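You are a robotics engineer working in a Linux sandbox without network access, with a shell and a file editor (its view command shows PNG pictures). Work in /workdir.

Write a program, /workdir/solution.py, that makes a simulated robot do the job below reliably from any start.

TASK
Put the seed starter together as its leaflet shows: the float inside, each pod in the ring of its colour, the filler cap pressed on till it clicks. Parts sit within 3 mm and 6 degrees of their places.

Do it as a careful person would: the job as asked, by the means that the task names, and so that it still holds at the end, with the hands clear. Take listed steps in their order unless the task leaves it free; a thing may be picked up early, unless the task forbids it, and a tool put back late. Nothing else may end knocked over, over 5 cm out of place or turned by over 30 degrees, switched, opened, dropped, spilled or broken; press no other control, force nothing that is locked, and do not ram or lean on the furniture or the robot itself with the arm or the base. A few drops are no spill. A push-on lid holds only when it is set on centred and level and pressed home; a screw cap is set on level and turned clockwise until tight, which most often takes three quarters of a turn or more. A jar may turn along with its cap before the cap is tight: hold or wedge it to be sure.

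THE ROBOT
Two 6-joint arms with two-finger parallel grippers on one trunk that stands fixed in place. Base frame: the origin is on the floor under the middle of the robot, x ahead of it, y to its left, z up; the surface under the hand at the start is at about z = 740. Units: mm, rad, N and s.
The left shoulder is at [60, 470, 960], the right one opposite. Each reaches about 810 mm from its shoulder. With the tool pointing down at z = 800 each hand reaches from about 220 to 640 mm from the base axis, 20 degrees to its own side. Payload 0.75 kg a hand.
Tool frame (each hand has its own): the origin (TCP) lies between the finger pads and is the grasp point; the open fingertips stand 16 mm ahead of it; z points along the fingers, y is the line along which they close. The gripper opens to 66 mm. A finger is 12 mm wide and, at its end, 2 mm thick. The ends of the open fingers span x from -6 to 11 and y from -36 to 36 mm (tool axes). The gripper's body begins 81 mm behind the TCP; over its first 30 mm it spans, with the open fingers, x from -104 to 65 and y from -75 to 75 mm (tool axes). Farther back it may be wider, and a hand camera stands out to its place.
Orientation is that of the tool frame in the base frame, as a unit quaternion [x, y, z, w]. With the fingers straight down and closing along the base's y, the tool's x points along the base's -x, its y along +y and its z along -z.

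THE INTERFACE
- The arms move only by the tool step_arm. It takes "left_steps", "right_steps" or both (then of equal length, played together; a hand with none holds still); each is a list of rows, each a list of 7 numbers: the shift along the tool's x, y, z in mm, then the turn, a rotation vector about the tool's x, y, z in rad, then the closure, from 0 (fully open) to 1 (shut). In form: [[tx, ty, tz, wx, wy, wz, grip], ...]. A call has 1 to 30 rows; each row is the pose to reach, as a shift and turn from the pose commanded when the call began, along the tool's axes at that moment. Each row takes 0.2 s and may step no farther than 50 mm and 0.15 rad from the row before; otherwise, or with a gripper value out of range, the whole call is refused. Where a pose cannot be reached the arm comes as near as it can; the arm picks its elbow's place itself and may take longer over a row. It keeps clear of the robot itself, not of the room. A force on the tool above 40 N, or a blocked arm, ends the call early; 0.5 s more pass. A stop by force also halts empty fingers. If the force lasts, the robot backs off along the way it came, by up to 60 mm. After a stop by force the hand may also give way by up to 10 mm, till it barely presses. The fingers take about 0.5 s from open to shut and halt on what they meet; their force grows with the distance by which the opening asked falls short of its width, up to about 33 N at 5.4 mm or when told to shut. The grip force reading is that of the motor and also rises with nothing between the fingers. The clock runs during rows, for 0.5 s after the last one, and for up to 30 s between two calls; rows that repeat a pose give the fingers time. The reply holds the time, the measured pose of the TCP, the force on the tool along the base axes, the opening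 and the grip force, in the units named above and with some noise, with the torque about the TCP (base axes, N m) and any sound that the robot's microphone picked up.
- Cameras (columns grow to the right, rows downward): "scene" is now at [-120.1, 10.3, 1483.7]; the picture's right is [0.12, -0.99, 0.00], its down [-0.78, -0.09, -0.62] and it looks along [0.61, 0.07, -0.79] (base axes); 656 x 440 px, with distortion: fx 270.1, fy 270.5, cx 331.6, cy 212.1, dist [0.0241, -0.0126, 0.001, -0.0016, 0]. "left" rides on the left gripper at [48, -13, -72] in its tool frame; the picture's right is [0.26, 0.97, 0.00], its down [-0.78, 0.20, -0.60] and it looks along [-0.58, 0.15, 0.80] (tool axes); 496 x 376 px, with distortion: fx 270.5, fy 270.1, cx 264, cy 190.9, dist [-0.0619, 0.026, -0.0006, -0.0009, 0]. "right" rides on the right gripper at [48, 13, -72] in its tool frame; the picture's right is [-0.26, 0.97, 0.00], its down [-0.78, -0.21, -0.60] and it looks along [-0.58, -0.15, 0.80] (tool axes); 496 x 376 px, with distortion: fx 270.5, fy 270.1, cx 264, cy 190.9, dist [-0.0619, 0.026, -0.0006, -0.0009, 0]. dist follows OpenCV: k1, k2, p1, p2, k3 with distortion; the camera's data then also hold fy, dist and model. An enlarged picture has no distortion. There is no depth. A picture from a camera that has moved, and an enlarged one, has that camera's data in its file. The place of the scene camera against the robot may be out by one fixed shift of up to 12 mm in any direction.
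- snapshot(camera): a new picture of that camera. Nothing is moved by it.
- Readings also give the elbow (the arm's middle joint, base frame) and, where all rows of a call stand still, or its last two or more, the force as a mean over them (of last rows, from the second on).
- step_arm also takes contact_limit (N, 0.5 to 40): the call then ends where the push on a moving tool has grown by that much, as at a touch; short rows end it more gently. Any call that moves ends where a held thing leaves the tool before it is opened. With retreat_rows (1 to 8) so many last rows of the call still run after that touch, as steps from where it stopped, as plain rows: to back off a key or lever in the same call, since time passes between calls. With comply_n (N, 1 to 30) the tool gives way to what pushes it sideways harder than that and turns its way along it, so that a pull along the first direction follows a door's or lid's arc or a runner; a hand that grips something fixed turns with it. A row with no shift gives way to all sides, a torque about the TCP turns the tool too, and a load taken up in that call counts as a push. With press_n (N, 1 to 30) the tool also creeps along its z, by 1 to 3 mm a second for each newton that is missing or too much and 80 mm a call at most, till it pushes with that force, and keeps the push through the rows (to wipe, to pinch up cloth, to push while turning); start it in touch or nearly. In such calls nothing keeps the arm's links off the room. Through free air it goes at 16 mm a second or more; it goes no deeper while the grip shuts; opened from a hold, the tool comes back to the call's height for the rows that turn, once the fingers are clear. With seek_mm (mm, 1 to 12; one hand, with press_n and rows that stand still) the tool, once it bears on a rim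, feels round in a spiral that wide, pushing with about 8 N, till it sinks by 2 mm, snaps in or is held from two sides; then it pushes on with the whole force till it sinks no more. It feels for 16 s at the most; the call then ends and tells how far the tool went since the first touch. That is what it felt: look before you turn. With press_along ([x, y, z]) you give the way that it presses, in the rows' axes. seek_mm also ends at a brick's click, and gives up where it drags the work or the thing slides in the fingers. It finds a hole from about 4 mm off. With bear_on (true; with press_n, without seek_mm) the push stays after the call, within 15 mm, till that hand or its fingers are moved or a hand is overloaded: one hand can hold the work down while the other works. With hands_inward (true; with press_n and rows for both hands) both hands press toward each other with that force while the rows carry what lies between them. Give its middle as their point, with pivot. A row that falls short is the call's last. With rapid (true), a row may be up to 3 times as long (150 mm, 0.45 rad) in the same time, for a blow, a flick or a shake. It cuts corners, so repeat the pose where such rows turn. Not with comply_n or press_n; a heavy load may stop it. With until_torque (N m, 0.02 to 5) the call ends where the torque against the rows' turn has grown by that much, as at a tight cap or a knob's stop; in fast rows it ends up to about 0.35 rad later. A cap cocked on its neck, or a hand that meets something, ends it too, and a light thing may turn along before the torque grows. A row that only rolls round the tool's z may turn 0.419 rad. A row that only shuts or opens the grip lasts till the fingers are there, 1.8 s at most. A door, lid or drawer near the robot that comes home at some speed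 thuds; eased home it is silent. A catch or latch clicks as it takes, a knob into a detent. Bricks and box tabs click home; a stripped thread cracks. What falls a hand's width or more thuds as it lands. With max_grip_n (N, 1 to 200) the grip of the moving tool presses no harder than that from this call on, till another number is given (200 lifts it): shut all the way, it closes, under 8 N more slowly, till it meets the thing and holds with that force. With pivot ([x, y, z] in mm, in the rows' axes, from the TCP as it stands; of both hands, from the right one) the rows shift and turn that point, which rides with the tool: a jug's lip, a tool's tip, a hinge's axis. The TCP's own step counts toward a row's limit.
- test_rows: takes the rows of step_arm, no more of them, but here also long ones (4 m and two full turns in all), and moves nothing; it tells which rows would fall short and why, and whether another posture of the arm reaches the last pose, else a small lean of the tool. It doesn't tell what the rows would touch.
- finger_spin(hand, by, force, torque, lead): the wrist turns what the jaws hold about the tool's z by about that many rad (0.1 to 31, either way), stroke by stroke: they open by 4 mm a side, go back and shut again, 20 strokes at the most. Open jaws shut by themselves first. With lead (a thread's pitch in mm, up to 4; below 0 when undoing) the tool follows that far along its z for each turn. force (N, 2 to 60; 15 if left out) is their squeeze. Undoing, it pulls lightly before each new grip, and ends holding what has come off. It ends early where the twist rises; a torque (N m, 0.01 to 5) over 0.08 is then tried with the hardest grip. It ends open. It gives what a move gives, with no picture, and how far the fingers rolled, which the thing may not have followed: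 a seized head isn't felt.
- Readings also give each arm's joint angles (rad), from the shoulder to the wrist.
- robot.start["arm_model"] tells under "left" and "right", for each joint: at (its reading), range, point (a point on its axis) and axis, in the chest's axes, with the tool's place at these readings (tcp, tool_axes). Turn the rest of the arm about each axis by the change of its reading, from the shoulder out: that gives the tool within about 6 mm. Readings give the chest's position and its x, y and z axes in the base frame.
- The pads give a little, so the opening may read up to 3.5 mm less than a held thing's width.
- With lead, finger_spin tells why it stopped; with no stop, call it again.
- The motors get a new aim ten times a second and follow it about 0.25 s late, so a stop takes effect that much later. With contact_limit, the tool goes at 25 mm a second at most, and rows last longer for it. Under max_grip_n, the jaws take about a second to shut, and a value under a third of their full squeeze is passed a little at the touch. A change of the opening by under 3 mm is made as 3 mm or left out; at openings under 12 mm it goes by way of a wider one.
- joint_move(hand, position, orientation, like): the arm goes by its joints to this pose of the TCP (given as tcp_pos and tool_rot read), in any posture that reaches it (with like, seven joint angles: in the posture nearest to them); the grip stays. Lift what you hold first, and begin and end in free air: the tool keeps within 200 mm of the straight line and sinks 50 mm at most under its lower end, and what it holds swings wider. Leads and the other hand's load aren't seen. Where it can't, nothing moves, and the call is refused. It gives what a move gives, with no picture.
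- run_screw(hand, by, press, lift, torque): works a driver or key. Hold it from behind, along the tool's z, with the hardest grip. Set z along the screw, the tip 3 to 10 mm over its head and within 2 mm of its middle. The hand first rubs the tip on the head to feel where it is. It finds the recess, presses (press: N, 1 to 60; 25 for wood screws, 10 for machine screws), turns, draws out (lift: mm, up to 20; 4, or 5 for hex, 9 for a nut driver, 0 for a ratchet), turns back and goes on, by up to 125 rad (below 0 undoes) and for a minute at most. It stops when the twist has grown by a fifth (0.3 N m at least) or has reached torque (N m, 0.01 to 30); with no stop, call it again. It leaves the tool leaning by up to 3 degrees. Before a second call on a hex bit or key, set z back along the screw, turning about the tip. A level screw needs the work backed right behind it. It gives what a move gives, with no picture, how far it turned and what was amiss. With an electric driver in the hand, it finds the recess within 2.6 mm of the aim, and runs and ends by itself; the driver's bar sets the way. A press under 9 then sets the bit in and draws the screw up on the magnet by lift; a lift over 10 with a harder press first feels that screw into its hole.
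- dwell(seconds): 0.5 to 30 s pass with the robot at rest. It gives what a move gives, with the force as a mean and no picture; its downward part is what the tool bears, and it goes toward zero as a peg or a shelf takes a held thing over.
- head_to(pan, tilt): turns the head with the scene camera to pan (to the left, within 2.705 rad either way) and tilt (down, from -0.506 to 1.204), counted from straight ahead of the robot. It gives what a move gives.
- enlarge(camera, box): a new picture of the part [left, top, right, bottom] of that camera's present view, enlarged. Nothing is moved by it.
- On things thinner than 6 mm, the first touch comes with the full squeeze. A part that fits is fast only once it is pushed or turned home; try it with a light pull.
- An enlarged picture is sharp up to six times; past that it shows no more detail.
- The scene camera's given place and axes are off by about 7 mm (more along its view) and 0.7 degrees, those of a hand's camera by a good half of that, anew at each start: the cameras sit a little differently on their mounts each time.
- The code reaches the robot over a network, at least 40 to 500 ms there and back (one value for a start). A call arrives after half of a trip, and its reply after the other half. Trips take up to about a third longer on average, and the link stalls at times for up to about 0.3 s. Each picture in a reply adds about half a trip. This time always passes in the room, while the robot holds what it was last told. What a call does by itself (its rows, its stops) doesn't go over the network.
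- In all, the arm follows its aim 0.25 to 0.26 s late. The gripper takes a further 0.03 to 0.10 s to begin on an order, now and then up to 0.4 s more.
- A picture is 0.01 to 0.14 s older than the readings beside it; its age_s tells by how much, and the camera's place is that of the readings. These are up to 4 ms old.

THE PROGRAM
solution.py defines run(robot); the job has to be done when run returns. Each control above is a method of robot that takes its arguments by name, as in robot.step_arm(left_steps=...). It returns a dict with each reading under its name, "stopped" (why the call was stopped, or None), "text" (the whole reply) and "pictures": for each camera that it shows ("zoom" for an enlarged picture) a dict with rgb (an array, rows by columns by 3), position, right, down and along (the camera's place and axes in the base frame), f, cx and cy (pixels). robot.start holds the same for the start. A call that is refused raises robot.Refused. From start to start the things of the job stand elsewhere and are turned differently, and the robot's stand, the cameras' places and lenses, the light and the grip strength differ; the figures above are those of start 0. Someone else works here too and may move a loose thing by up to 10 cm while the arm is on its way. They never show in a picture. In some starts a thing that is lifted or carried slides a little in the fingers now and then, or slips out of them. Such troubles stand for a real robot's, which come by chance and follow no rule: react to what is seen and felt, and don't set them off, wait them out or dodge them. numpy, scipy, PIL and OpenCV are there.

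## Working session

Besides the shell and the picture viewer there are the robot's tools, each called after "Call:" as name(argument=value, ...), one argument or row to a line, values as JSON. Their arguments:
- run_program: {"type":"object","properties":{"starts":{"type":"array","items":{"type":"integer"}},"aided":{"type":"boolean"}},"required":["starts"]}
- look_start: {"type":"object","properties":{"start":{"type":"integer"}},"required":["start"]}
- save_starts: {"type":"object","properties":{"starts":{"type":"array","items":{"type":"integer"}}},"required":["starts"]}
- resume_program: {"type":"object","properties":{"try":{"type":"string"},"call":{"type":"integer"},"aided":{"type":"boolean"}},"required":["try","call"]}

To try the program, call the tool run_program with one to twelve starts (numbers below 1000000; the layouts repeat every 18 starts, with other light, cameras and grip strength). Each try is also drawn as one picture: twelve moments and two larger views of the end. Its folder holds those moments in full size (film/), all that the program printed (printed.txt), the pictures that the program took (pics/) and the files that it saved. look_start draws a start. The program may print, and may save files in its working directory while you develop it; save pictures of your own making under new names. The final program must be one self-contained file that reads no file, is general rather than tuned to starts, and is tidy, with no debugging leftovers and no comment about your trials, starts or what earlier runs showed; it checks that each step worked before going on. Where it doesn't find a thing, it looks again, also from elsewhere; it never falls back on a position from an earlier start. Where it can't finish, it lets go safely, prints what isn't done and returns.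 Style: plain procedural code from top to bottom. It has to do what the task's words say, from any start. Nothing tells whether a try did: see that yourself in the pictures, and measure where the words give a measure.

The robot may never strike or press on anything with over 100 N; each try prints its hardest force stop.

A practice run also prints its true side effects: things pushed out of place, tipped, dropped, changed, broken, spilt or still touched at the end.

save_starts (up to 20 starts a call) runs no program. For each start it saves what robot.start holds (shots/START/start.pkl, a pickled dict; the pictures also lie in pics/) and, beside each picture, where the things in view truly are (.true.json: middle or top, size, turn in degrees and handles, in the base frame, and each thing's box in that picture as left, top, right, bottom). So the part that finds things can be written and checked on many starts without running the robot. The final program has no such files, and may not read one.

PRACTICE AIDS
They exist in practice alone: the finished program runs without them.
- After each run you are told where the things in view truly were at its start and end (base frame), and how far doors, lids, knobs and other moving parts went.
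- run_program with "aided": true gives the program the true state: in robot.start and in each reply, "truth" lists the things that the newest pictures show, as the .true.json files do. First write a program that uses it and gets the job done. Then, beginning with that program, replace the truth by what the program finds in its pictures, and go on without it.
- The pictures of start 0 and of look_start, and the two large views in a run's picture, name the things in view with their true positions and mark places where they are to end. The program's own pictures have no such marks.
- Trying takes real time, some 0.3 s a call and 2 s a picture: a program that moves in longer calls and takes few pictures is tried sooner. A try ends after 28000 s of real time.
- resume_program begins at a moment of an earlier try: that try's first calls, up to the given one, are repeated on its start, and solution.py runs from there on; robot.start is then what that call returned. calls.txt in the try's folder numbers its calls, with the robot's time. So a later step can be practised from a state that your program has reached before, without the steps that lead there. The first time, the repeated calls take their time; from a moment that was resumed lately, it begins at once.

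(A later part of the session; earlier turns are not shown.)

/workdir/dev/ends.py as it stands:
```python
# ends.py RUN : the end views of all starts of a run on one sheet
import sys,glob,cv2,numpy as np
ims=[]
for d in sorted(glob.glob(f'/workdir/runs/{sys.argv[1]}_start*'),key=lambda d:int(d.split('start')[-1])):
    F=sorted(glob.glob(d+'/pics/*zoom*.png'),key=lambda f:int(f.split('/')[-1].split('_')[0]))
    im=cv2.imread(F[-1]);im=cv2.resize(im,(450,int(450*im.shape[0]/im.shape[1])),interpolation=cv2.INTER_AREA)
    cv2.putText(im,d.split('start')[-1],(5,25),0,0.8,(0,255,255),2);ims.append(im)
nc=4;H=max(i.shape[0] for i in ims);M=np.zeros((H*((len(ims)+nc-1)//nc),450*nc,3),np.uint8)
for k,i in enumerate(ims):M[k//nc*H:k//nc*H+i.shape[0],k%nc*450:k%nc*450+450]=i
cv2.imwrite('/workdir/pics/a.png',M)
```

Call:
run_program(
  starts=[123,124,125,126,127,128,129,130,131,132,133,134],
)

```text
start 123: the program ran to its end; ended at 803 s after 670 calls; force stops 0; side effects: none; picture: runs/039_start123/film.png
truly, at the start (base frame, mm): seed starter tank middle [530.0, 15.0, 782.0], turned -89.0 degrees; level float middle [506.0, -431.0, 790.0], turned -71.0 degrees; grow deck middle [359.0, 337.0, 754.0], turned -74.0 degrees; red seed pod middle [671.0, -299.0, 785.0], turned -88.0 degrees; pod dome middle [454.0, -194.0, 755.0], turned -100.0 degrees; blue seed pod middle [606.0, -370.0, 785.0], turned -88.0 degrees; pod dome middle [388.0, -217.0, 755.0], turned -76.0 degrees; yellow seed pod middle [669.0, -231.0, 785.0], turned -88.0 degrees; pod dome middle [393.0, -298.0, 755.0], turned -117.0 degrees; yellow seed pod middle [603.0, -302.0, 785.0], turned -88.0 degrees; pod dome middle [520.0, -177.0, 755.0], turned -80.0 degrees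; red seed pod middle [601.0, -234.0, 785.0], turned -88.0 degrees; pod dome middle [517.0, -269.0, 755.0], turned -99.0 degrees; blue seed pod middle [674.0, -367.0, 785.0], turned -88.0 degrees; pod dome middle [520.0, -346.0, 755.0], turned -122.0 degrees; lamp post middle [662.0, -432.0, 847.0], turned -88.0 degrees
truly, at the end (base frame, mm): seed starter tank middle [340.0, 24.0, 782.0], turned -89.0 degrees; level float middle [362.0, -76.0, 798.0], turned 151.0 degrees; grow deck middle [321.0, 23.0, 831.0], turned -89.0 degrees; red seed pod middle [279.0, 60.0, 816.0], turned -53.0 degrees; pod dome middle [278.0, 60.0, 852.0], turned -148.0 degrees; blue seed pod middle [364.0, 61.0, 816.0], turned -21.0 degrees; pod dome middle [277.0, 124.0, 851.0], turned -115.0 degrees; yellow seed pod middle [364.0, -5.0, 815.0], turned -107.0 degrees; pod dome middle [361.0, 126.0, 851.0], turned -157.0 degrees; yellow seed pod middle [277.0, 125.0, 815.0], turned -29.0 degrees; pod dome middle [279.0, -6.0, 852.0], turned -58.0 degrees; red seed pod middle [361.0, 126.0, 815.0], turned -29.0 degrees; pod dome middle [363.0, -5.0, 851.0], turned -47.0 degrees; blue seed pod middle [280.0, -6.0, 816.0], turned -35.0 degrees; pod dome middle [364.0, 61.0, 852.0], turned -151.0 degrees; lamp post middle [423.0, 24.0, 883.0], turned -89.0 degrees
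Done.

start 124: the program ran to its end; ended at 847 s after 677 calls; force stops 0; side effects: none; picture: runs/039_start124/film.png
truly, at the start (base frame, mm): seed starter tank middle [530.0, 26.0, 782.0], turned -91.0 degrees; level float middle [425.0, -362.0, 790.0], turned -70.0 degrees; grow deck middle [402.0, 334.0, 754.0], turned -88.0 degrees; red seed pod middle [670.0, -299.0, 785.0], turned -94.0 degrees; pod dome middle [367.0, -163.0, 755.0], turned -122.0 degrees; blue seed pod middle [597.0, -363.0, 785.0], turned -94.0 degrees; pod dome middle [407.0, -265.0, 755.0], turned -93.0 degrees; yellow seed pod middle [674.0, -231.0, 785.0], turned -94.0 degrees; pod dome middle [335.0, -319.0, 755.0], turned -94.0 degrees; yellow seed pod middle [602.0, -295.0, 785.0], turned -94.0 degrees; pod dome middle [477.0, -195.0, 755.0], turned -99.0 degrees; red seed pod middle [606.0, -227.0, 785.0], turned -94.0 degrees; pod dome middle [514.0, -268.0, 755.0], turned -90.0 degrees; blue seed pod middle [665.0, -367.0, 785.0], turned -94.0 degrees; pod dome middle [490.0, -341.0, 755.0], turned -66.0 degrees; lamp post middle [647.0, -430.0, 847.0], turned -94.0 degrees
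truly, at the end (base frame, mm): seed starter tank middle [341.0, 19.0, 782.0], turned -87.0 degrees; level float middle [367.0, -81.0, 798.0], turned -128.0 degrees; grow deck middle [321.0, 17.0, 831.0], turned -87.0 degrees; red seed pod middle [277.0, 52.0, 816.0], turned -47.0 degrees; pod dome middle [361.0, 56.0, 852.0], turned -180.0 degrees; blue seed pod middle [362.0, 56.0, 816.0], turned 14.0 degrees; pod dome middle [274.0, 118.0, 851.0], turned -122.0 degrees; yellow seed pod middle [365.0, -10.0, 815.0], turned -9.0 degrees; pod dome middle [358.0, 122.0, 851.0], turned -131.0 degrees; yellow seed pod middle [274.0, 117.0, 815.0], turned -35.0 degrees; pod dome middle [280.0, -14.0, 852.0], turned -2.0 degrees; red seed pod middle [358.0, 122.0, 815.0], turned -27.0 degrees; pod dome middle [364.0, -10.0, 851.0], turned -39.0 degrees; blue seed pod middle [280.0, -14.0, 816.0], turned -27.0 degrees; pod dome middle [277.0, 52.0, 852.0], turned 28.0 degrees; lamp post middle [424.0, 23.0, 883.0], turned -87.0 degrees
Done.

start 125: the program ran to its end; ended at 984 s after 730 calls; force stops 0; side effects: none; picture: runs/039_start125/film.png
truly, at the start (base frame, mm): seed starter tank middle [528.0, 16.0, 782.0], turned -95.0 degrees; level float middle [507.0, -451.0, 790.0], turned -77.0 degrees; grow deck middle [382.0, 343.0, 754.0], turned -92.0 degrees; red seed pod middle [666.0, -293.0, 785.0], turned -90.0 degrees; pod dome middle [347.0, -62.0, 755.0], turned -81.0 degrees; blue seed pod middle [598.0, -361.0, 785.0], turned -90.0 degrees; pod dome middle [390.0, -200.0, 755.0], turned -98.0 degrees; yellow seed pod middle [667.0, -225.0, 785.0], turned -90.0 degrees; pod dome middle [453.0, -330.0, 755.0], turned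 -82.0 degrees; yellow seed pod middle [598.0, -293.0, 785.0], turned -90.0 degrees; pod dome middle [507.0, -176.0, 755.0], turned -86.0 degrees; red seed pod middle [599.0, -225.0, 785.0], turned -90.0 degrees; pod dome middle [519.0, -250.0, 755.0], turned -65.0 degrees; blue seed pod middle [666.0, -361.0, 785.0], turned -90.0 degrees; pod dome middle [518.0, -352.0, 755.0], turned -88.0 degrees; lamp post middle [651.0, -425.0, 847.0], turned -90.0 degrees
truly, at the end (base frame, mm): seed starter tank middle [334.0, 25.0, 782.0], turned -88.0 degrees; level float middle [357.0, -76.0, 798.0], turned 155.0 degrees; grow deck middle [315.0, 23.0, 831.0], turned -88.0 degrees; red seed pod middle [271.0, 59.0, 816.0], turned -49.0 degrees; pod dome middle [354.0, 126.0, 851.0], turned -154.0 degrees; blue seed pod middle [356.0, 62.0, 816.0], turned -17.0 degrees; pod dome middle [356.0, 62.0, 852.0], turned -146.0 degrees; yellow seed pod middle [357.0, -5.0, 815.0], turned -107.0 degrees; pod dome middle [270.0, 125.0, 851.0], turned 40.0 degrees; yellow seed pod middle [270.0, 125.0, 815.0], turned -9.0 degrees; pod dome middle [274.0, -6.0, 852.0], turned -69.0 degrees; red seed pod middle [354.0, 127.0, 815.0], turned -30.0 degrees; pod dome middle [356.0, -5.0, 851.0], turned -4.0 degrees; blue seed pod middle [274.0, -6.0, 816.0], turned -27.0 degrees; pod dome middle [271.0, 59.0, 852.0], turned 3.0 degrees; lamp post middle [417.0, 26.0, 883.0], turned -88.0 degrees
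Setback: the dome is not where it was
Setback: a move of the left arm fell short: stopped in row 4 (left hand): the held thing left the tool; the commanded pose is now the measured one
Done.

start 126: the program ran to its end; ended at 907 s after 674 calls; force stops 0; side effects: none; picture: runs/039_start126/film.png
truly, at the start (base frame, mm): seed starter tank middle [515.0, 39.0, 782.0], turned -92.0 degrees; level float middle [514.0, -439.0, 790.0], turned -103.0 degrees; grow deck middle [448.0, 371.0, 754.0], turned -72.0 degrees; red seed pod middle [667.0, -244.0, 785.0], turned -94.0 degrees; pod dome middle [453.0, -148.0, 755.0], turned -92.0 degrees; blue seed pod middle [594.0, -306.0, 785.0], turned -94.0 degrees; pod dome middle [423.0, -213.0, 755.0], turned -98.0 degrees; yellow seed pod middle [672.0, -176.0, 785.0], turned -94.0 degrees; pod dome middle [452.0, -328.0, 755.0], turned -94.0 degrees; yellow seed pod middle [599.0, -238.0, 785.0], turned -94.0 degrees; pod dome middle [518.0, -185.0, 755.0], turned -90.0 degrees; red seed pod middle [604.0, -171.0, 785.0], turned -94.0 degrees; pod dome middle [495.0, -252.0, 755.0], turned -86.0 degrees; blue seed pod middle [662.0, -311.0, 785.0], turned -94.0 degrees; pod dome middle [520.0, -348.0, 755.0], turned -89.0 degrees; lamp post middle [643.0, -374.0, 847.0], turned -94.0 degrees
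truly, at the end (base frame, mm): seed starter tank middle [338.0, 30.0, 782.0], turned -88.0 degrees; level float middle [362.0, -70.0, 798.0], turned 11.0 degrees; grow deck middle [318.0, 28.0, 831.0], turned -88.0 degrees; red seed pod middle [275.0, 63.0, 816.0], turned -49.0 degrees; pod dome middle [356.0, 131.0, 851.0], turned -139.0 degrees; blue seed pod middle [359.0, 65.0, 816.0], turned -18.0 degrees; pod dome middle [359.0, 64.0, 852.0], turned -137.0 degrees; yellow seed pod middle [361.0, 0.0, 815.0], turned -122.0 degrees; pod dome middle [274.0, 129.0, 851.0], turned 27.0 degrees; yellow seed pod middle [273.0, 129.0, 815.0], turned -47.0 degrees; pod dome middle [277.0, -2.0, 852.0], turned -58.0 degrees; red seed pod middle [357.0, 132.0, 815.0], turned -27.0 degrees; pod dome middle [360.0, -1.0, 851.0], turned -35.0 degrees; blue seed pod middle [277.0, -2.0, 816.0], turned -35.0 degrees; pod dome middle [275.0, 63.0, 852.0], turned 12.0 degrees; lamp post middle [421.0, 33.0, 883.0], turned -88.0 degrees
Setback: the deck is not where it was
Done.

start 127: the program ran to its end; ended at 862 s after 687 calls; force stops 0; side effects: none; picture: runs/039_start127/film.png
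truly, at the start (base frame, mm): seed starter tank middle [552.0, 34.0, 782.0], turned -89.0 degrees; level float middle [510.0, -457.0, 790.0], turned -108.0 degrees; grow deck middle [408.0, 348.0, 754.0], turned -86.0 degrees; red seed pod middle [667.0, -297.0, 785.0], turned -94.0 degrees; pod dome middle [384.0, -75.0, 755.0], turned -77.0 degrees; blue seed pod middle [595.0, -360.0, 785.0], turned -94.0 degrees; pod dome middle [333.0, -238.0, 755.0], turned -54.0 degrees; yellow seed pod middle [672.0, -229.0, 785.0], turned -94.0 degrees; pod dome middle [429.0, -339.0, 755.0], turned -79.0 degrees; yellow seed pod middle [600.0, -292.0, 785.0], turned -94.0 degrees; pod dome middle [424.0, -193.0, 755.0], turned -111.0 degrees; red seed pod middle [605.0, -224.0, 785.0], turned -94.0 degrees; pod dome middle [515.0, -268.0, 755.0], turned -95.0 degrees; blue seed pod middle [663.0, -365.0, 785.0], turned -94.0 degrees; pod dome middle [508.0, -338.0, 755.0], turned -89.0 degrees; lamp post middle [644.0, -428.0, 847.0], turned -94.0 degrees
truly, at the end (base frame, mm): seed starter tank middle [335.0, 22.0, 782.0], turned -89.0 degrees; level float middle [358.0, -77.0, 798.0], turned 21.0 degrees; grow deck middle [315.0, 21.0, 831.0], turned -89.0 degrees; red seed pod middle [272.0, 56.0, 816.0], turned -62.0 degrees; pod dome middle [355.0, 124.0, 851.0], turned -37.0 degrees; blue seed pod middle [356.0, 58.0, 816.0], turned -18.0 degrees; pod dome middle [271.0, 122.0, 851.0], turned -93.0 degrees; yellow seed pod middle [358.0, -7.0, 815.0], turned -118.0 degrees; pod dome middle [356.0, 58.0, 852.0], turned -109.0 degrees; yellow seed pod middle [271.0, 122.0, 815.0], turned -49.0 degrees; pod dome middle [271.0, 56.0, 852.0], turned -161.0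 degrees; red seed pod middle [354.0, 124.0, 815.0], turned -30.0 degrees; pod dome middle [273.0, -9.0, 852.0], turned -14.0 degrees; blue seed pod middle [273.0, -9.0, 816.0], turned -38.0 degrees; pod dome middle [358.0, -6.0, 851.0], turned -105.0 degrees; lamp post middle [418.0, 24.0, 883.0], turned -89.0 degrees
Done.

start 128: the program ran to its end; ended at 944 s after 648 calls; force stops 0; side effects: none; picture: runs/039_start128/film.png
truly, at the start (base frame, mm): seed starter tank middle [531.0, 20.0, 782.0], turned -94.0 degrees; level float middle [459.0, -356.0, 790.0], turned -73.0 degrees; grow deck middle [467.0, 386.0, 754.0], turned -88.0 degrees; red seed pod middle [676.0, -254.0, 785.0], turned -90.0 degrees; pod dome middle [440.0, -172.0, 755.0], turned -81.0 degrees; blue seed pod middle [608.0, -321.0, 785.0], turned -90.0 degrees; pod dome middle [349.0, -248.0, 755.0], turned -82.0 degrees; yellow seed pod middle [677.0, -186.0, 785.0], turned -90.0 degrees; pod dome middle [360.0, -343.0, 755.0], turned -69.0 degrees; yellow seed pod middle [608.0, -253.0, 785.0], turned -90.0 degrees; pod dome middle [511.0, -199.0, 755.0], turned -84.0 degrees; red seed pod middle [609.0, -185.0, 785.0], turned -90.0 degrees; pod dome middle [468.0, -265.0, 755.0], turned -75.0 degrees; blue seed pod middle [676.0, -322.0, 785.0], turned -90.0 degrees; pod dome middle [535.0, -351.0, 755.0], turned -118.0 degrees; lamp post middle [661.0, -385.0, 847.0], turned -90.0 degrees
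truly, at the end (base frame, mm): seed starter tank middle [347.0, 30.0, 782.0], turned -88.0 degrees; level float middle [370.0, -70.0, 798.0], turned 48.0 degrees; grow deck middle [328.0, 29.0, 831.0], turned -88.0 degrees; red seed pod middle [284.0, 64.0, 816.0], turned -49.0 degrees; pod dome middle [285.0, 64.0, 852.0], turned -119.0 degrees; blue seed pod middle [369.0, 67.0, 816.0], turned -18.0 degrees; pod dome middle [282.0, 131.0, 851.0], turned -110.0 degrees; yellow seed pod middle [371.0, 1.0, 815.0], turned -119.0 degrees; pod dome middle [366.0, 132.0, 851.0], turned -101.0 degrees; yellow seed pod middle [282.0, 131.0, 815.0], turned -48.0 degrees; pod dome middle [286.0, -3.0, 852.0], turned -33.0 degrees; red seed pod middle [367.0, 133.0, 815.0], turned -30.0 degrees; pod dome middle [370.0, 67.0, 852.0], turned -103.0 degrees; blue seed pod middle [286.0, -2.0, 816.0], turned -35.0 degrees; pod dome middle [370.0, 1.0, 851.0], turned -135.0 degrees; lamp post middle [430.0, 31.0, 883.0], turned -88.0 degrees
Setback: the tank is not where it was
Done.

start 129: the program ran to its end; ended at 1140 s after 703 calls; force stops 0; side effects: none; picture: runs/039_start129/film.png
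truly, at the start (base frame, mm): seed starter tank middle [538.0, 21.0, 782.0], turned -100.0 degrees; level float middle [516.0, -430.0, 790.0], turned -67.0 degrees; grow deck middle [406.0, 370.0, 754.0], turned -73.0 degrees; red seed pod middle [677.0, -267.0, 785.0], turned -91.0 degrees; pod dome middle [337.0, -78.0, 755.0], turned -71.0 degrees; blue seed pod middle [608.0, -333.0, 785.0], turned -91.0 degrees; pod dome middle [360.0, -181.0, 755.0], turned -64.0 degrees; yellow seed pod middle [678.0, -199.0, 785.0], turned -91.0 degrees; pod dome middle [388.0, -302.0, 755.0], turned -75.0 degrees; yellow seed pod middle [609.0, -265.0, 785.0], turned -91.0 degrees; pod dome middle [483.0, -197.0, 755.0], turned -92.0 degrees; red seed pod middle [610.0, -197.0, 785.0], turned -91.0 degrees; pod dome middle [484.0, -269.0, 755.0], turned -86.0 degrees; blue seed pod middle [676.0, -335.0, 785.0], turned -91.0 degrees; pod dome middle [515.0, -335.0, 755.0], turned -72.0 degrees; lamp post middle [661.0, -398.0, 847.0], turned -91.0 degrees
truly, at the end (base frame, mm): seed starter tank middle [325.0, 22.0, 782.0], turned -88.0 degrees; level float middle [348.0, -77.0, 798.0], turned -26.0 degrees; grow deck middle [305.0, 22.0, 831.0], turned -89.0 degrees; red seed pod middle [262.0, 57.0, 816.0], turned -54.0 degrees; pod dome middle [345.0, 125.0, 851.0], turned 153.0 degrees; blue seed pod middle [347.0, 59.0, 816.0], turned -18.0 degrees; pod dome middle [347.0, 59.0, 852.0], turned -112.0 degrees; yellow seed pod middle [348.0, -7.0, 815.0], turned 11.0 degrees; pod dome middle [261.0, 124.0, 851.0], turned 39.0 degrees; yellow seed pod middle [261.0, 124.0, 815.0], turned -15.0 degrees; pod dome middle [264.0, -7.0, 852.0], turned 20.0 degrees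; red seed pod middle [345.0, 125.0, 815.0], turned -29.0 degrees; pod dome middle [262.0, 58.0, 852.0], turned 16.0 degrees; blue seed pod middle [264.0, -8.0, 816.0], turned -28.0 degrees; pod dome middle [347.0, -8.0, 851.0], turned 10.0 degrees; lamp post middle [408.0, 24.0, 883.0], turned -88.0 degrees
Setback: the dome has swung in the fingers
Done.

start 130: the program ran to its end; ended at 825 s after 702 calls; force stops 0; side effects: none; picture: runs/039_start130/film.png
truly, at the start (base frame, mm): seed starter tank middle [497.0, 13.0, 782.0], turned -87.0 degrees; level float middle [532.0, -433.0, 790.0], turned -97.0 degrees; grow deck middle [466.0, 345.0, 754.0], turned -78.0 degrees; red seed pod middle [667.0, -302.0, 785.0], turned -92.0 degrees; pod dome middle [391.0, -197.0, 755.0], turned -81.0 degrees; blue seed pod middle [597.0, -368.0, 785.0], turned -92.0 degrees; pod dome middle [457.0, -213.0, 755.0], turned -89.0 degrees; yellow seed pod middle [669.0, -234.0, 785.0], turned -92.0 degrees; pod dome middle [414.0, -329.0, 755.0], turned -61.0 degrees; yellow seed pod middle [599.0, -300.0, 785.0], turned -92.0 degrees; pod dome middle [520.0, -183.0, 755.0], turned -95.0 degrees; red seed pod middle [602.0, -232.0, 785.0], turned -92.0 degrees; pod dome middle [519.0, -252.0, 755.0], turned -100.0 degrees; blue seed pod middle [665.0, -370.0, 785.0], turned -92.0 degrees; pod dome middle [515.0, -352.0, 755.0], turned -82.0 degrees; lamp post middle [649.0, -434.0, 847.0], turned -92.0 degrees
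truly, at the end (base frame, mm): seed starter tank middle [348.0, 17.0, 782.0], turned -88.0 degrees; level float middle [373.0, -82.0, 798.0], turned 5.0 degrees; grow deck middle [330.0, 16.0, 831.0], turned -88.0 degrees; red seed pod middle [287.0, 51.0, 816.0], turned -48.0 degrees; pod dome middle [283.0, 117.0, 851.0], turned -144.0 degrees; blue seed pod middle [370.0, 54.0, 816.0], turned 23.0 degrees; pod dome middle [287.0, 50.0, 852.0], turned -138.0 degrees; yellow seed pod middle [373.0, -11.0, 815.0], turned 4.0 degrees; pod dome middle [368.0, 120.0, 851.0], turned 50.0 degrees; yellow seed pod middle [283.0, 117.0, 815.0], turned 5.0 degrees; pod dome middle [288.0, -16.0, 852.0], turned -93.0 degrees; red seed pod middle [367.0, 120.0, 815.0], turned -101.0 degrees; pod dome middle [373.0, -11.0, 851.0], turned -138.0 degrees; blue seed pod middle [289.0, -15.0, 816.0], turned -32.0 degrees; pod dome middle [370.0, 53.0, 852.0], turned -93.0 degrees; lamp post middle [431.0, 20.0, 883.0], turned -88.0 degrees
Setback: the cap is not where it was
Done.

start 131: the program ran to its end; ended at 737 s after 671 calls; force stops 0; side effects: none; picture: runs/039_start131/film.png
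truly, at the start (base frame, mm): seed starter tank middle [509.0, 18.0, 782.0], turned -80.0 degrees; level float middle [489.0, -344.0, 790.0], turned -103.0 degrees; grow deck middle [475.0, 383.0, 754.0], turned -84.0 degrees; red seed pod middle [661.0, -284.0, 785.0], turned -88.0 degrees; pod dome middle [428.0, -190.0, 755.0], turned -96.0 degrees; blue seed pod middle [595.0, -355.0, 785.0], turned -88.0 degrees; pod dome middle [449.0, -256.0, 755.0], turned -100.0 degrees; yellow seed pod middle [658.0, -216.0, 785.0], turned -88.0 degrees; pod dome middle [331.0, -339.0, 755.0], turned -63.0 degrees; yellow seed pod middle [593.0, -287.0, 785.0], turned -88.0 degrees; pod dome middle [519.0, -193.0, 755.0], turned -96.0 degrees; red seed pod middle [590.0, -219.0, 785.0], turned -88.0 degrees; pod dome middle [522.0, -268.0, 755.0], turned -96.0 degrees; blue seed pod middle [663.0, -352.0, 785.0], turned -88.0 degrees; pod dome middle [428.0, -323.0, 755.0], turned -76.0 degrees; lamp post middle [652.0, -417.0, 847.0], turned -88.0 degrees
truly, at the end (base frame, mm): seed starter tank middle [335.0, 24.0, 782.0], turned -88.0 degrees; level float middle [359.0, -76.0, 798.0], turned 99.0 degrees; grow deck middle [316.0, 23.0, 831.0], turned -88.0 degrees; red seed pod middle [272.0, 58.0, 816.0], turned -46.0 degrees; pod dome middle [272.0, 59.0, 852.0], turned -143.0 degrees; blue seed pod middle [357.0, 61.0, 816.0], turned -18.0 degrees; pod dome middle [358.0, 61.0, 852.0], turned -130.0 degrees; yellow seed pod middle [359.0, -5.0, 815.0], turned -8.0 degrees; pod dome middle [355.0, 127.0, 851.0], turned -86.0 degrees; yellow seed pod middle [270.0, 124.0, 815.0], turned -6.0 degrees; pod dome middle [275.0, -7.0, 852.0], turned -85.0 degrees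; red seed pod middle [355.0, 128.0, 815.0], turned 3.0 degrees; pod dome middle [358.0, -6.0, 851.0], turned -44.0 degrees; blue seed pod middle [275.0, -8.0, 816.0], turned -46.0 degrees; pod dome middle [271.0, 124.0, 851.0], turned -89.0 degrees; lamp post middle [418.0, 27.0, 883.0], turned -88.0 degrees
Done.

start 132: the program ran to its end; ended at 877 s after 671 calls; force stops 0; side effects: none; picture: runs/039_start132/film.png
truly, at the start (base frame, mm): seed starter tank middle [529.0, 25.0, 782.0], turned -89.0 degrees; level float middle [531.0, -279.0, 790.0], turned -77.0 degrees; grow deck middle [430.0, 360.0, 754.0], turned -98.0 degrees; red seed pod middle [667.0, -242.0, 785.0], turned -90.0 degrees; pod dome middle [334.0, -90.0, 755.0], turned -126.0 degrees; blue seed pod middle [599.0, -310.0, 785.0], turned -90.0 degrees; pod dome middle [454.0, -269.0, 755.0], turned -92.0 degrees; yellow seed pod middle [667.0, -174.0, 785.0], turned -90.0 degrees; pod dome middle [351.0, -354.0, 755.0], turned -76.0 degrees; yellow seed pod middle [599.0, -242.0, 785.0], turned -90.0 degrees; pod dome middle [508.0, -193.0, 755.0], turned -109.0 degrees; red seed pod middle [599.0, -174.0, 785.0], turned -90.0 degrees; pod dome middle [389.0, -176.0, 755.0], turned -68.0 degrees; blue seed pod middle [667.0, -310.0, 785.0], turned -90.0 degrees; pod dome middle [520.0, -352.0, 755.0], turned -87.0 degrees; lamp post middle [653.0, -374.0, 847.0], turned -90.0 degrees
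truly, at the end (base frame, mm): seed starter tank middle [338.0, 25.0, 782.0], turned -87.0 degrees; level float middle [363.0, -74.0, 798.0], turned -54.0 degrees; grow deck middle [318.0, 23.0, 831.0], turned -87.0 degrees; red seed pod middle [274.0, 59.0, 816.0], turned -64.0 degrees; pod dome middle [271.0, 124.0, 851.0], turned -175.0 degrees; blue seed pod middle [358.0, 62.0, 816.0], turned -24.0 degrees; pod dome middle [357.0, 63.0, 852.0], turned -126.0 degrees; yellow seed pod middle [361.0, -3.0, 815.0], turned -119.0 degrees; pod dome middle [355.0, 127.0, 851.0], turned 38.0 degrees; yellow seed pod middle [271.0, 124.0, 815.0], turned -51.0 degrees; pod dome middle [277.0, -8.0, 852.0], turned -76.0 degrees; red seed pod middle [355.0, 128.0, 815.0], turned 8.0 degrees; pod dome middle [274.0, 59.0, 852.0], turned -112.0 degrees; blue seed pod middle [277.0, -8.0, 816.0], turned -36.0 degrees; pod dome middle [360.0, -3.0, 851.0], turned -103.0 degrees; lamp post middle [421.0, 28.0, 883.0], turned -87.0 degrees
Done.

start 133: the program ran to its end; ended at 823 s after 685 calls; force stops 0; side effects: none; picture: runs/039_start133/film.png
truly, at the start (base frame, mm): seed starter tank middle [539.0, 35.0, 782.0], turned -89.0 degrees; level float middle [498.0, -439.0, 790.0], turned -89.0 degrees; grow deck middle [411.0, 359.0, 754.0], turned -95.0 degrees; red seed pod middle [656.0, -271.0, 785.0], turned -88.0 degrees; pod dome middle [322.0, -133.0, 755.0], turned -73.0 degrees; blue seed pod middle [591.0, -342.0, 785.0], turned -88.0 degrees; pod dome middle [371.0, -282.0, 755.0], turned -63.0 degrees; yellow seed pod middle [653.0, -204.0, 785.0], turned -88.0 degrees; pod dome middle [349.0, -204.0, 755.0], turned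 -114.0 degrees; yellow seed pod middle [588.0, -274.0, 785.0], turned -88.0 degrees; pod dome middle [505.0, -166.0, 755.0], turned -84.0 degrees; red seed pod middle [585.0, -206.0, 785.0], turned -88.0 degrees; pod dome middle [495.0, -258.0, 755.0], turned -67.0 degrees; blue seed pod middle [658.0, -339.0, 785.0], turned -88.0 degrees; pod dome middle [506.0, -344.0, 755.0], turned -93.0 degrees; lamp post middle [647.0, -404.0, 847.0], turned -88.0 degrees
truly, at the end (base frame, mm): seed starter tank middle [342.0, 17.0, 782.0], turned -89.0 degrees; level float middle [366.0, -82.0, 798.0], turned 123.0 degrees; grow deck middle [324.0, 16.0, 831.0], turned -89.0 degrees; red seed pod middle [281.0, 53.0, 816.0], turned -47.0 degrees; pod dome middle [365.0, 54.0, 852.0], turned -121.0 degrees; blue seed pod middle [366.0, 54.0, 816.0], turned -18.0 degrees; pod dome middle [365.0, 120.0, 851.0], turned -102.0 degrees; yellow seed pod middle [367.0, -12.0, 815.0], turned -110.0 degrees; pod dome middle [280.0, 117.0, 851.0], turned -153.0 degrees; yellow seed pod middle [280.0, 118.0, 815.0], turned -10.0 degrees; pod dome middle [281.0, -13.0, 852.0], turned -93.0 degrees; red seed pod middle [364.0, 120.0, 815.0], turned -29.0 degrees; pod dome middle [368.0, -12.0, 851.0], turned -15.0 degrees; blue seed pod middle [282.0, -13.0, 816.0], turned -30.0 degrees; pod dome middle [281.0, 52.0, 852.0], turned 2.0 degrees; lamp post middle [425.0, 18.0, 883.0], turned -89.0 degrees
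Done.

start 134: the program ran to its end; ended at 712 s after 636 calls; force stops 0; side effects: none; picture: runs/039_start134/film.png
truly, at the start (base frame, mm): seed starter tank middle [569.0, 34.0, 782.0], turned -95.0 degrees; level float middle [512.0, -439.0, 790.0], turned -94.0 degrees; grow deck middle [434.0, 373.0, 754.0], turned -87.0 degrees; red seed pod middle [663.0, -276.0, 785.0], turned -87.0 degrees; pod dome middle [358.0, -180.0, 755.0], turned -104.0 degrees; blue seed pod middle [599.0, -348.0, 785.0], turned -87.0 degrees; pod dome middle [425.0, -252.0, 755.0], turned -120.0 degrees; yellow seed pod middle [659.0, -209.0, 785.0], turned -87.0 degrees; pod dome middle [342.0, -306.0, 755.0], turned -97.0 degrees; yellow seed pod middle [595.0, -280.0, 785.0], turned -87.0 degrees; pod dome middle [471.0, -164.0, 755.0], turned -59.0 degrees; red seed pod middle [591.0, -212.0, 785.0], turned -87.0 degrees; pod dome middle [509.0, -253.0, 755.0], turned -109.0 degrees; blue seed pod middle [666.0, -344.0, 785.0], turned -87.0 degrees; pod dome middle [445.0, -335.0, 755.0], turned -88.0 degrees; lamp post middle [656.0, -409.0, 847.0], turned -87.0 degrees
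truly, at the end (base frame, mm): seed starter tank middle [345.0, 20.0, 782.0], turned -89.0 degrees; level float middle [367.0, -80.0, 798.0], turned 18.0 degrees; grow deck middle [326.0, 20.0, 831.0], turned -89.0 degrees; red seed pod middle [283.0, 57.0, 816.0], turned -49.0 degrees; pod dome middle [367.0, 58.0, 852.0], turned -156.0 degrees; blue seed pod middle [367.0, 58.0, 816.0], turned -17.0 degrees; pod dome middle [283.0, 57.0, 852.0], turned -39.0 degrees; yellow seed pod middle [368.0, -9.0, 815.0], turned -109.0 degrees; pod dome middle [367.0, 123.0, 851.0], turned -136.0 degrees; yellow seed pod middle [283.0, 122.0, 815.0], turned -38.0 degrees; pod dome middle [285.0, -9.0, 852.0], turned -27.0 degrees; red seed pod middle [367.0, 123.0, 815.0], turned -29.0 degrees; pod dome middle [368.0, -8.0, 851.0], turned -68.0 degrees; blue seed pod middle [285.0, -9.0, 816.0], turned -27.0 degrees; pod dome middle [283.0, 121.0, 851.0], turned -107.0 degrees; lamp post middle [428.0, 22.0, 883.0], turned -89.0 degrees
Done.
```

```bash
cd /workdir && python3 dev/ends.py 039 && md5sum solution.py runs/039_start123/solution.py
```

```text
5c451d48693a65317007436d5da55265  solution.py
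5c451d48693a65317007436d5da55265  runs/039_start123/solution.py
```

View /workdir/pics/a.png

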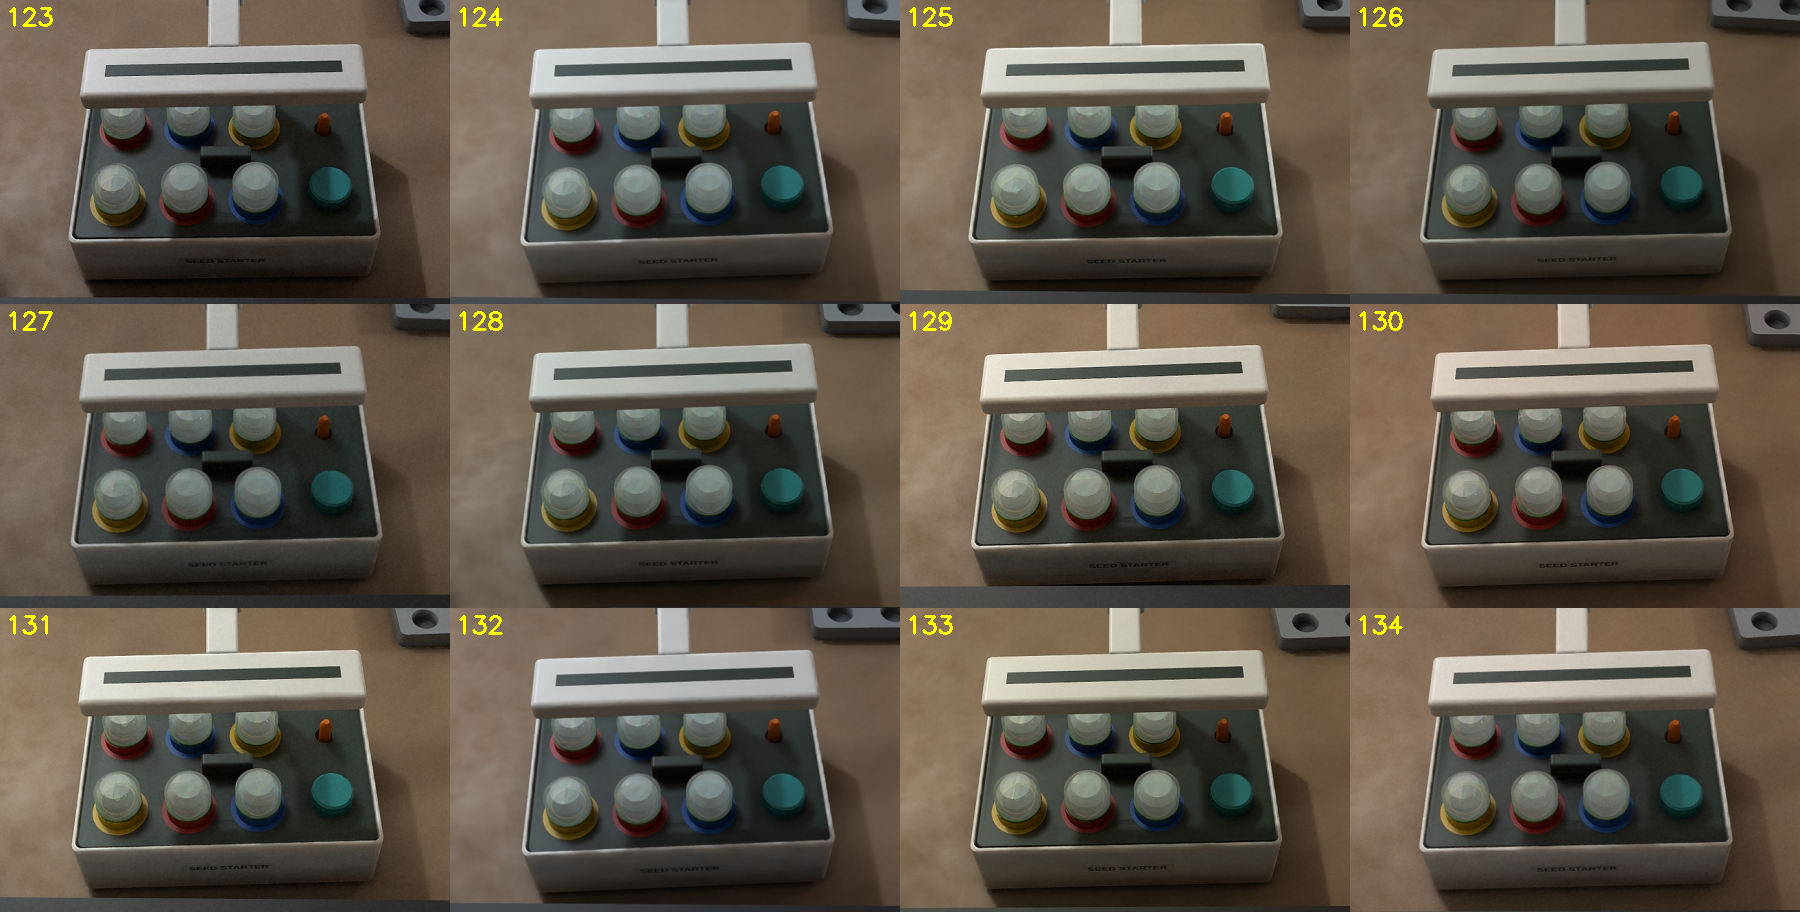

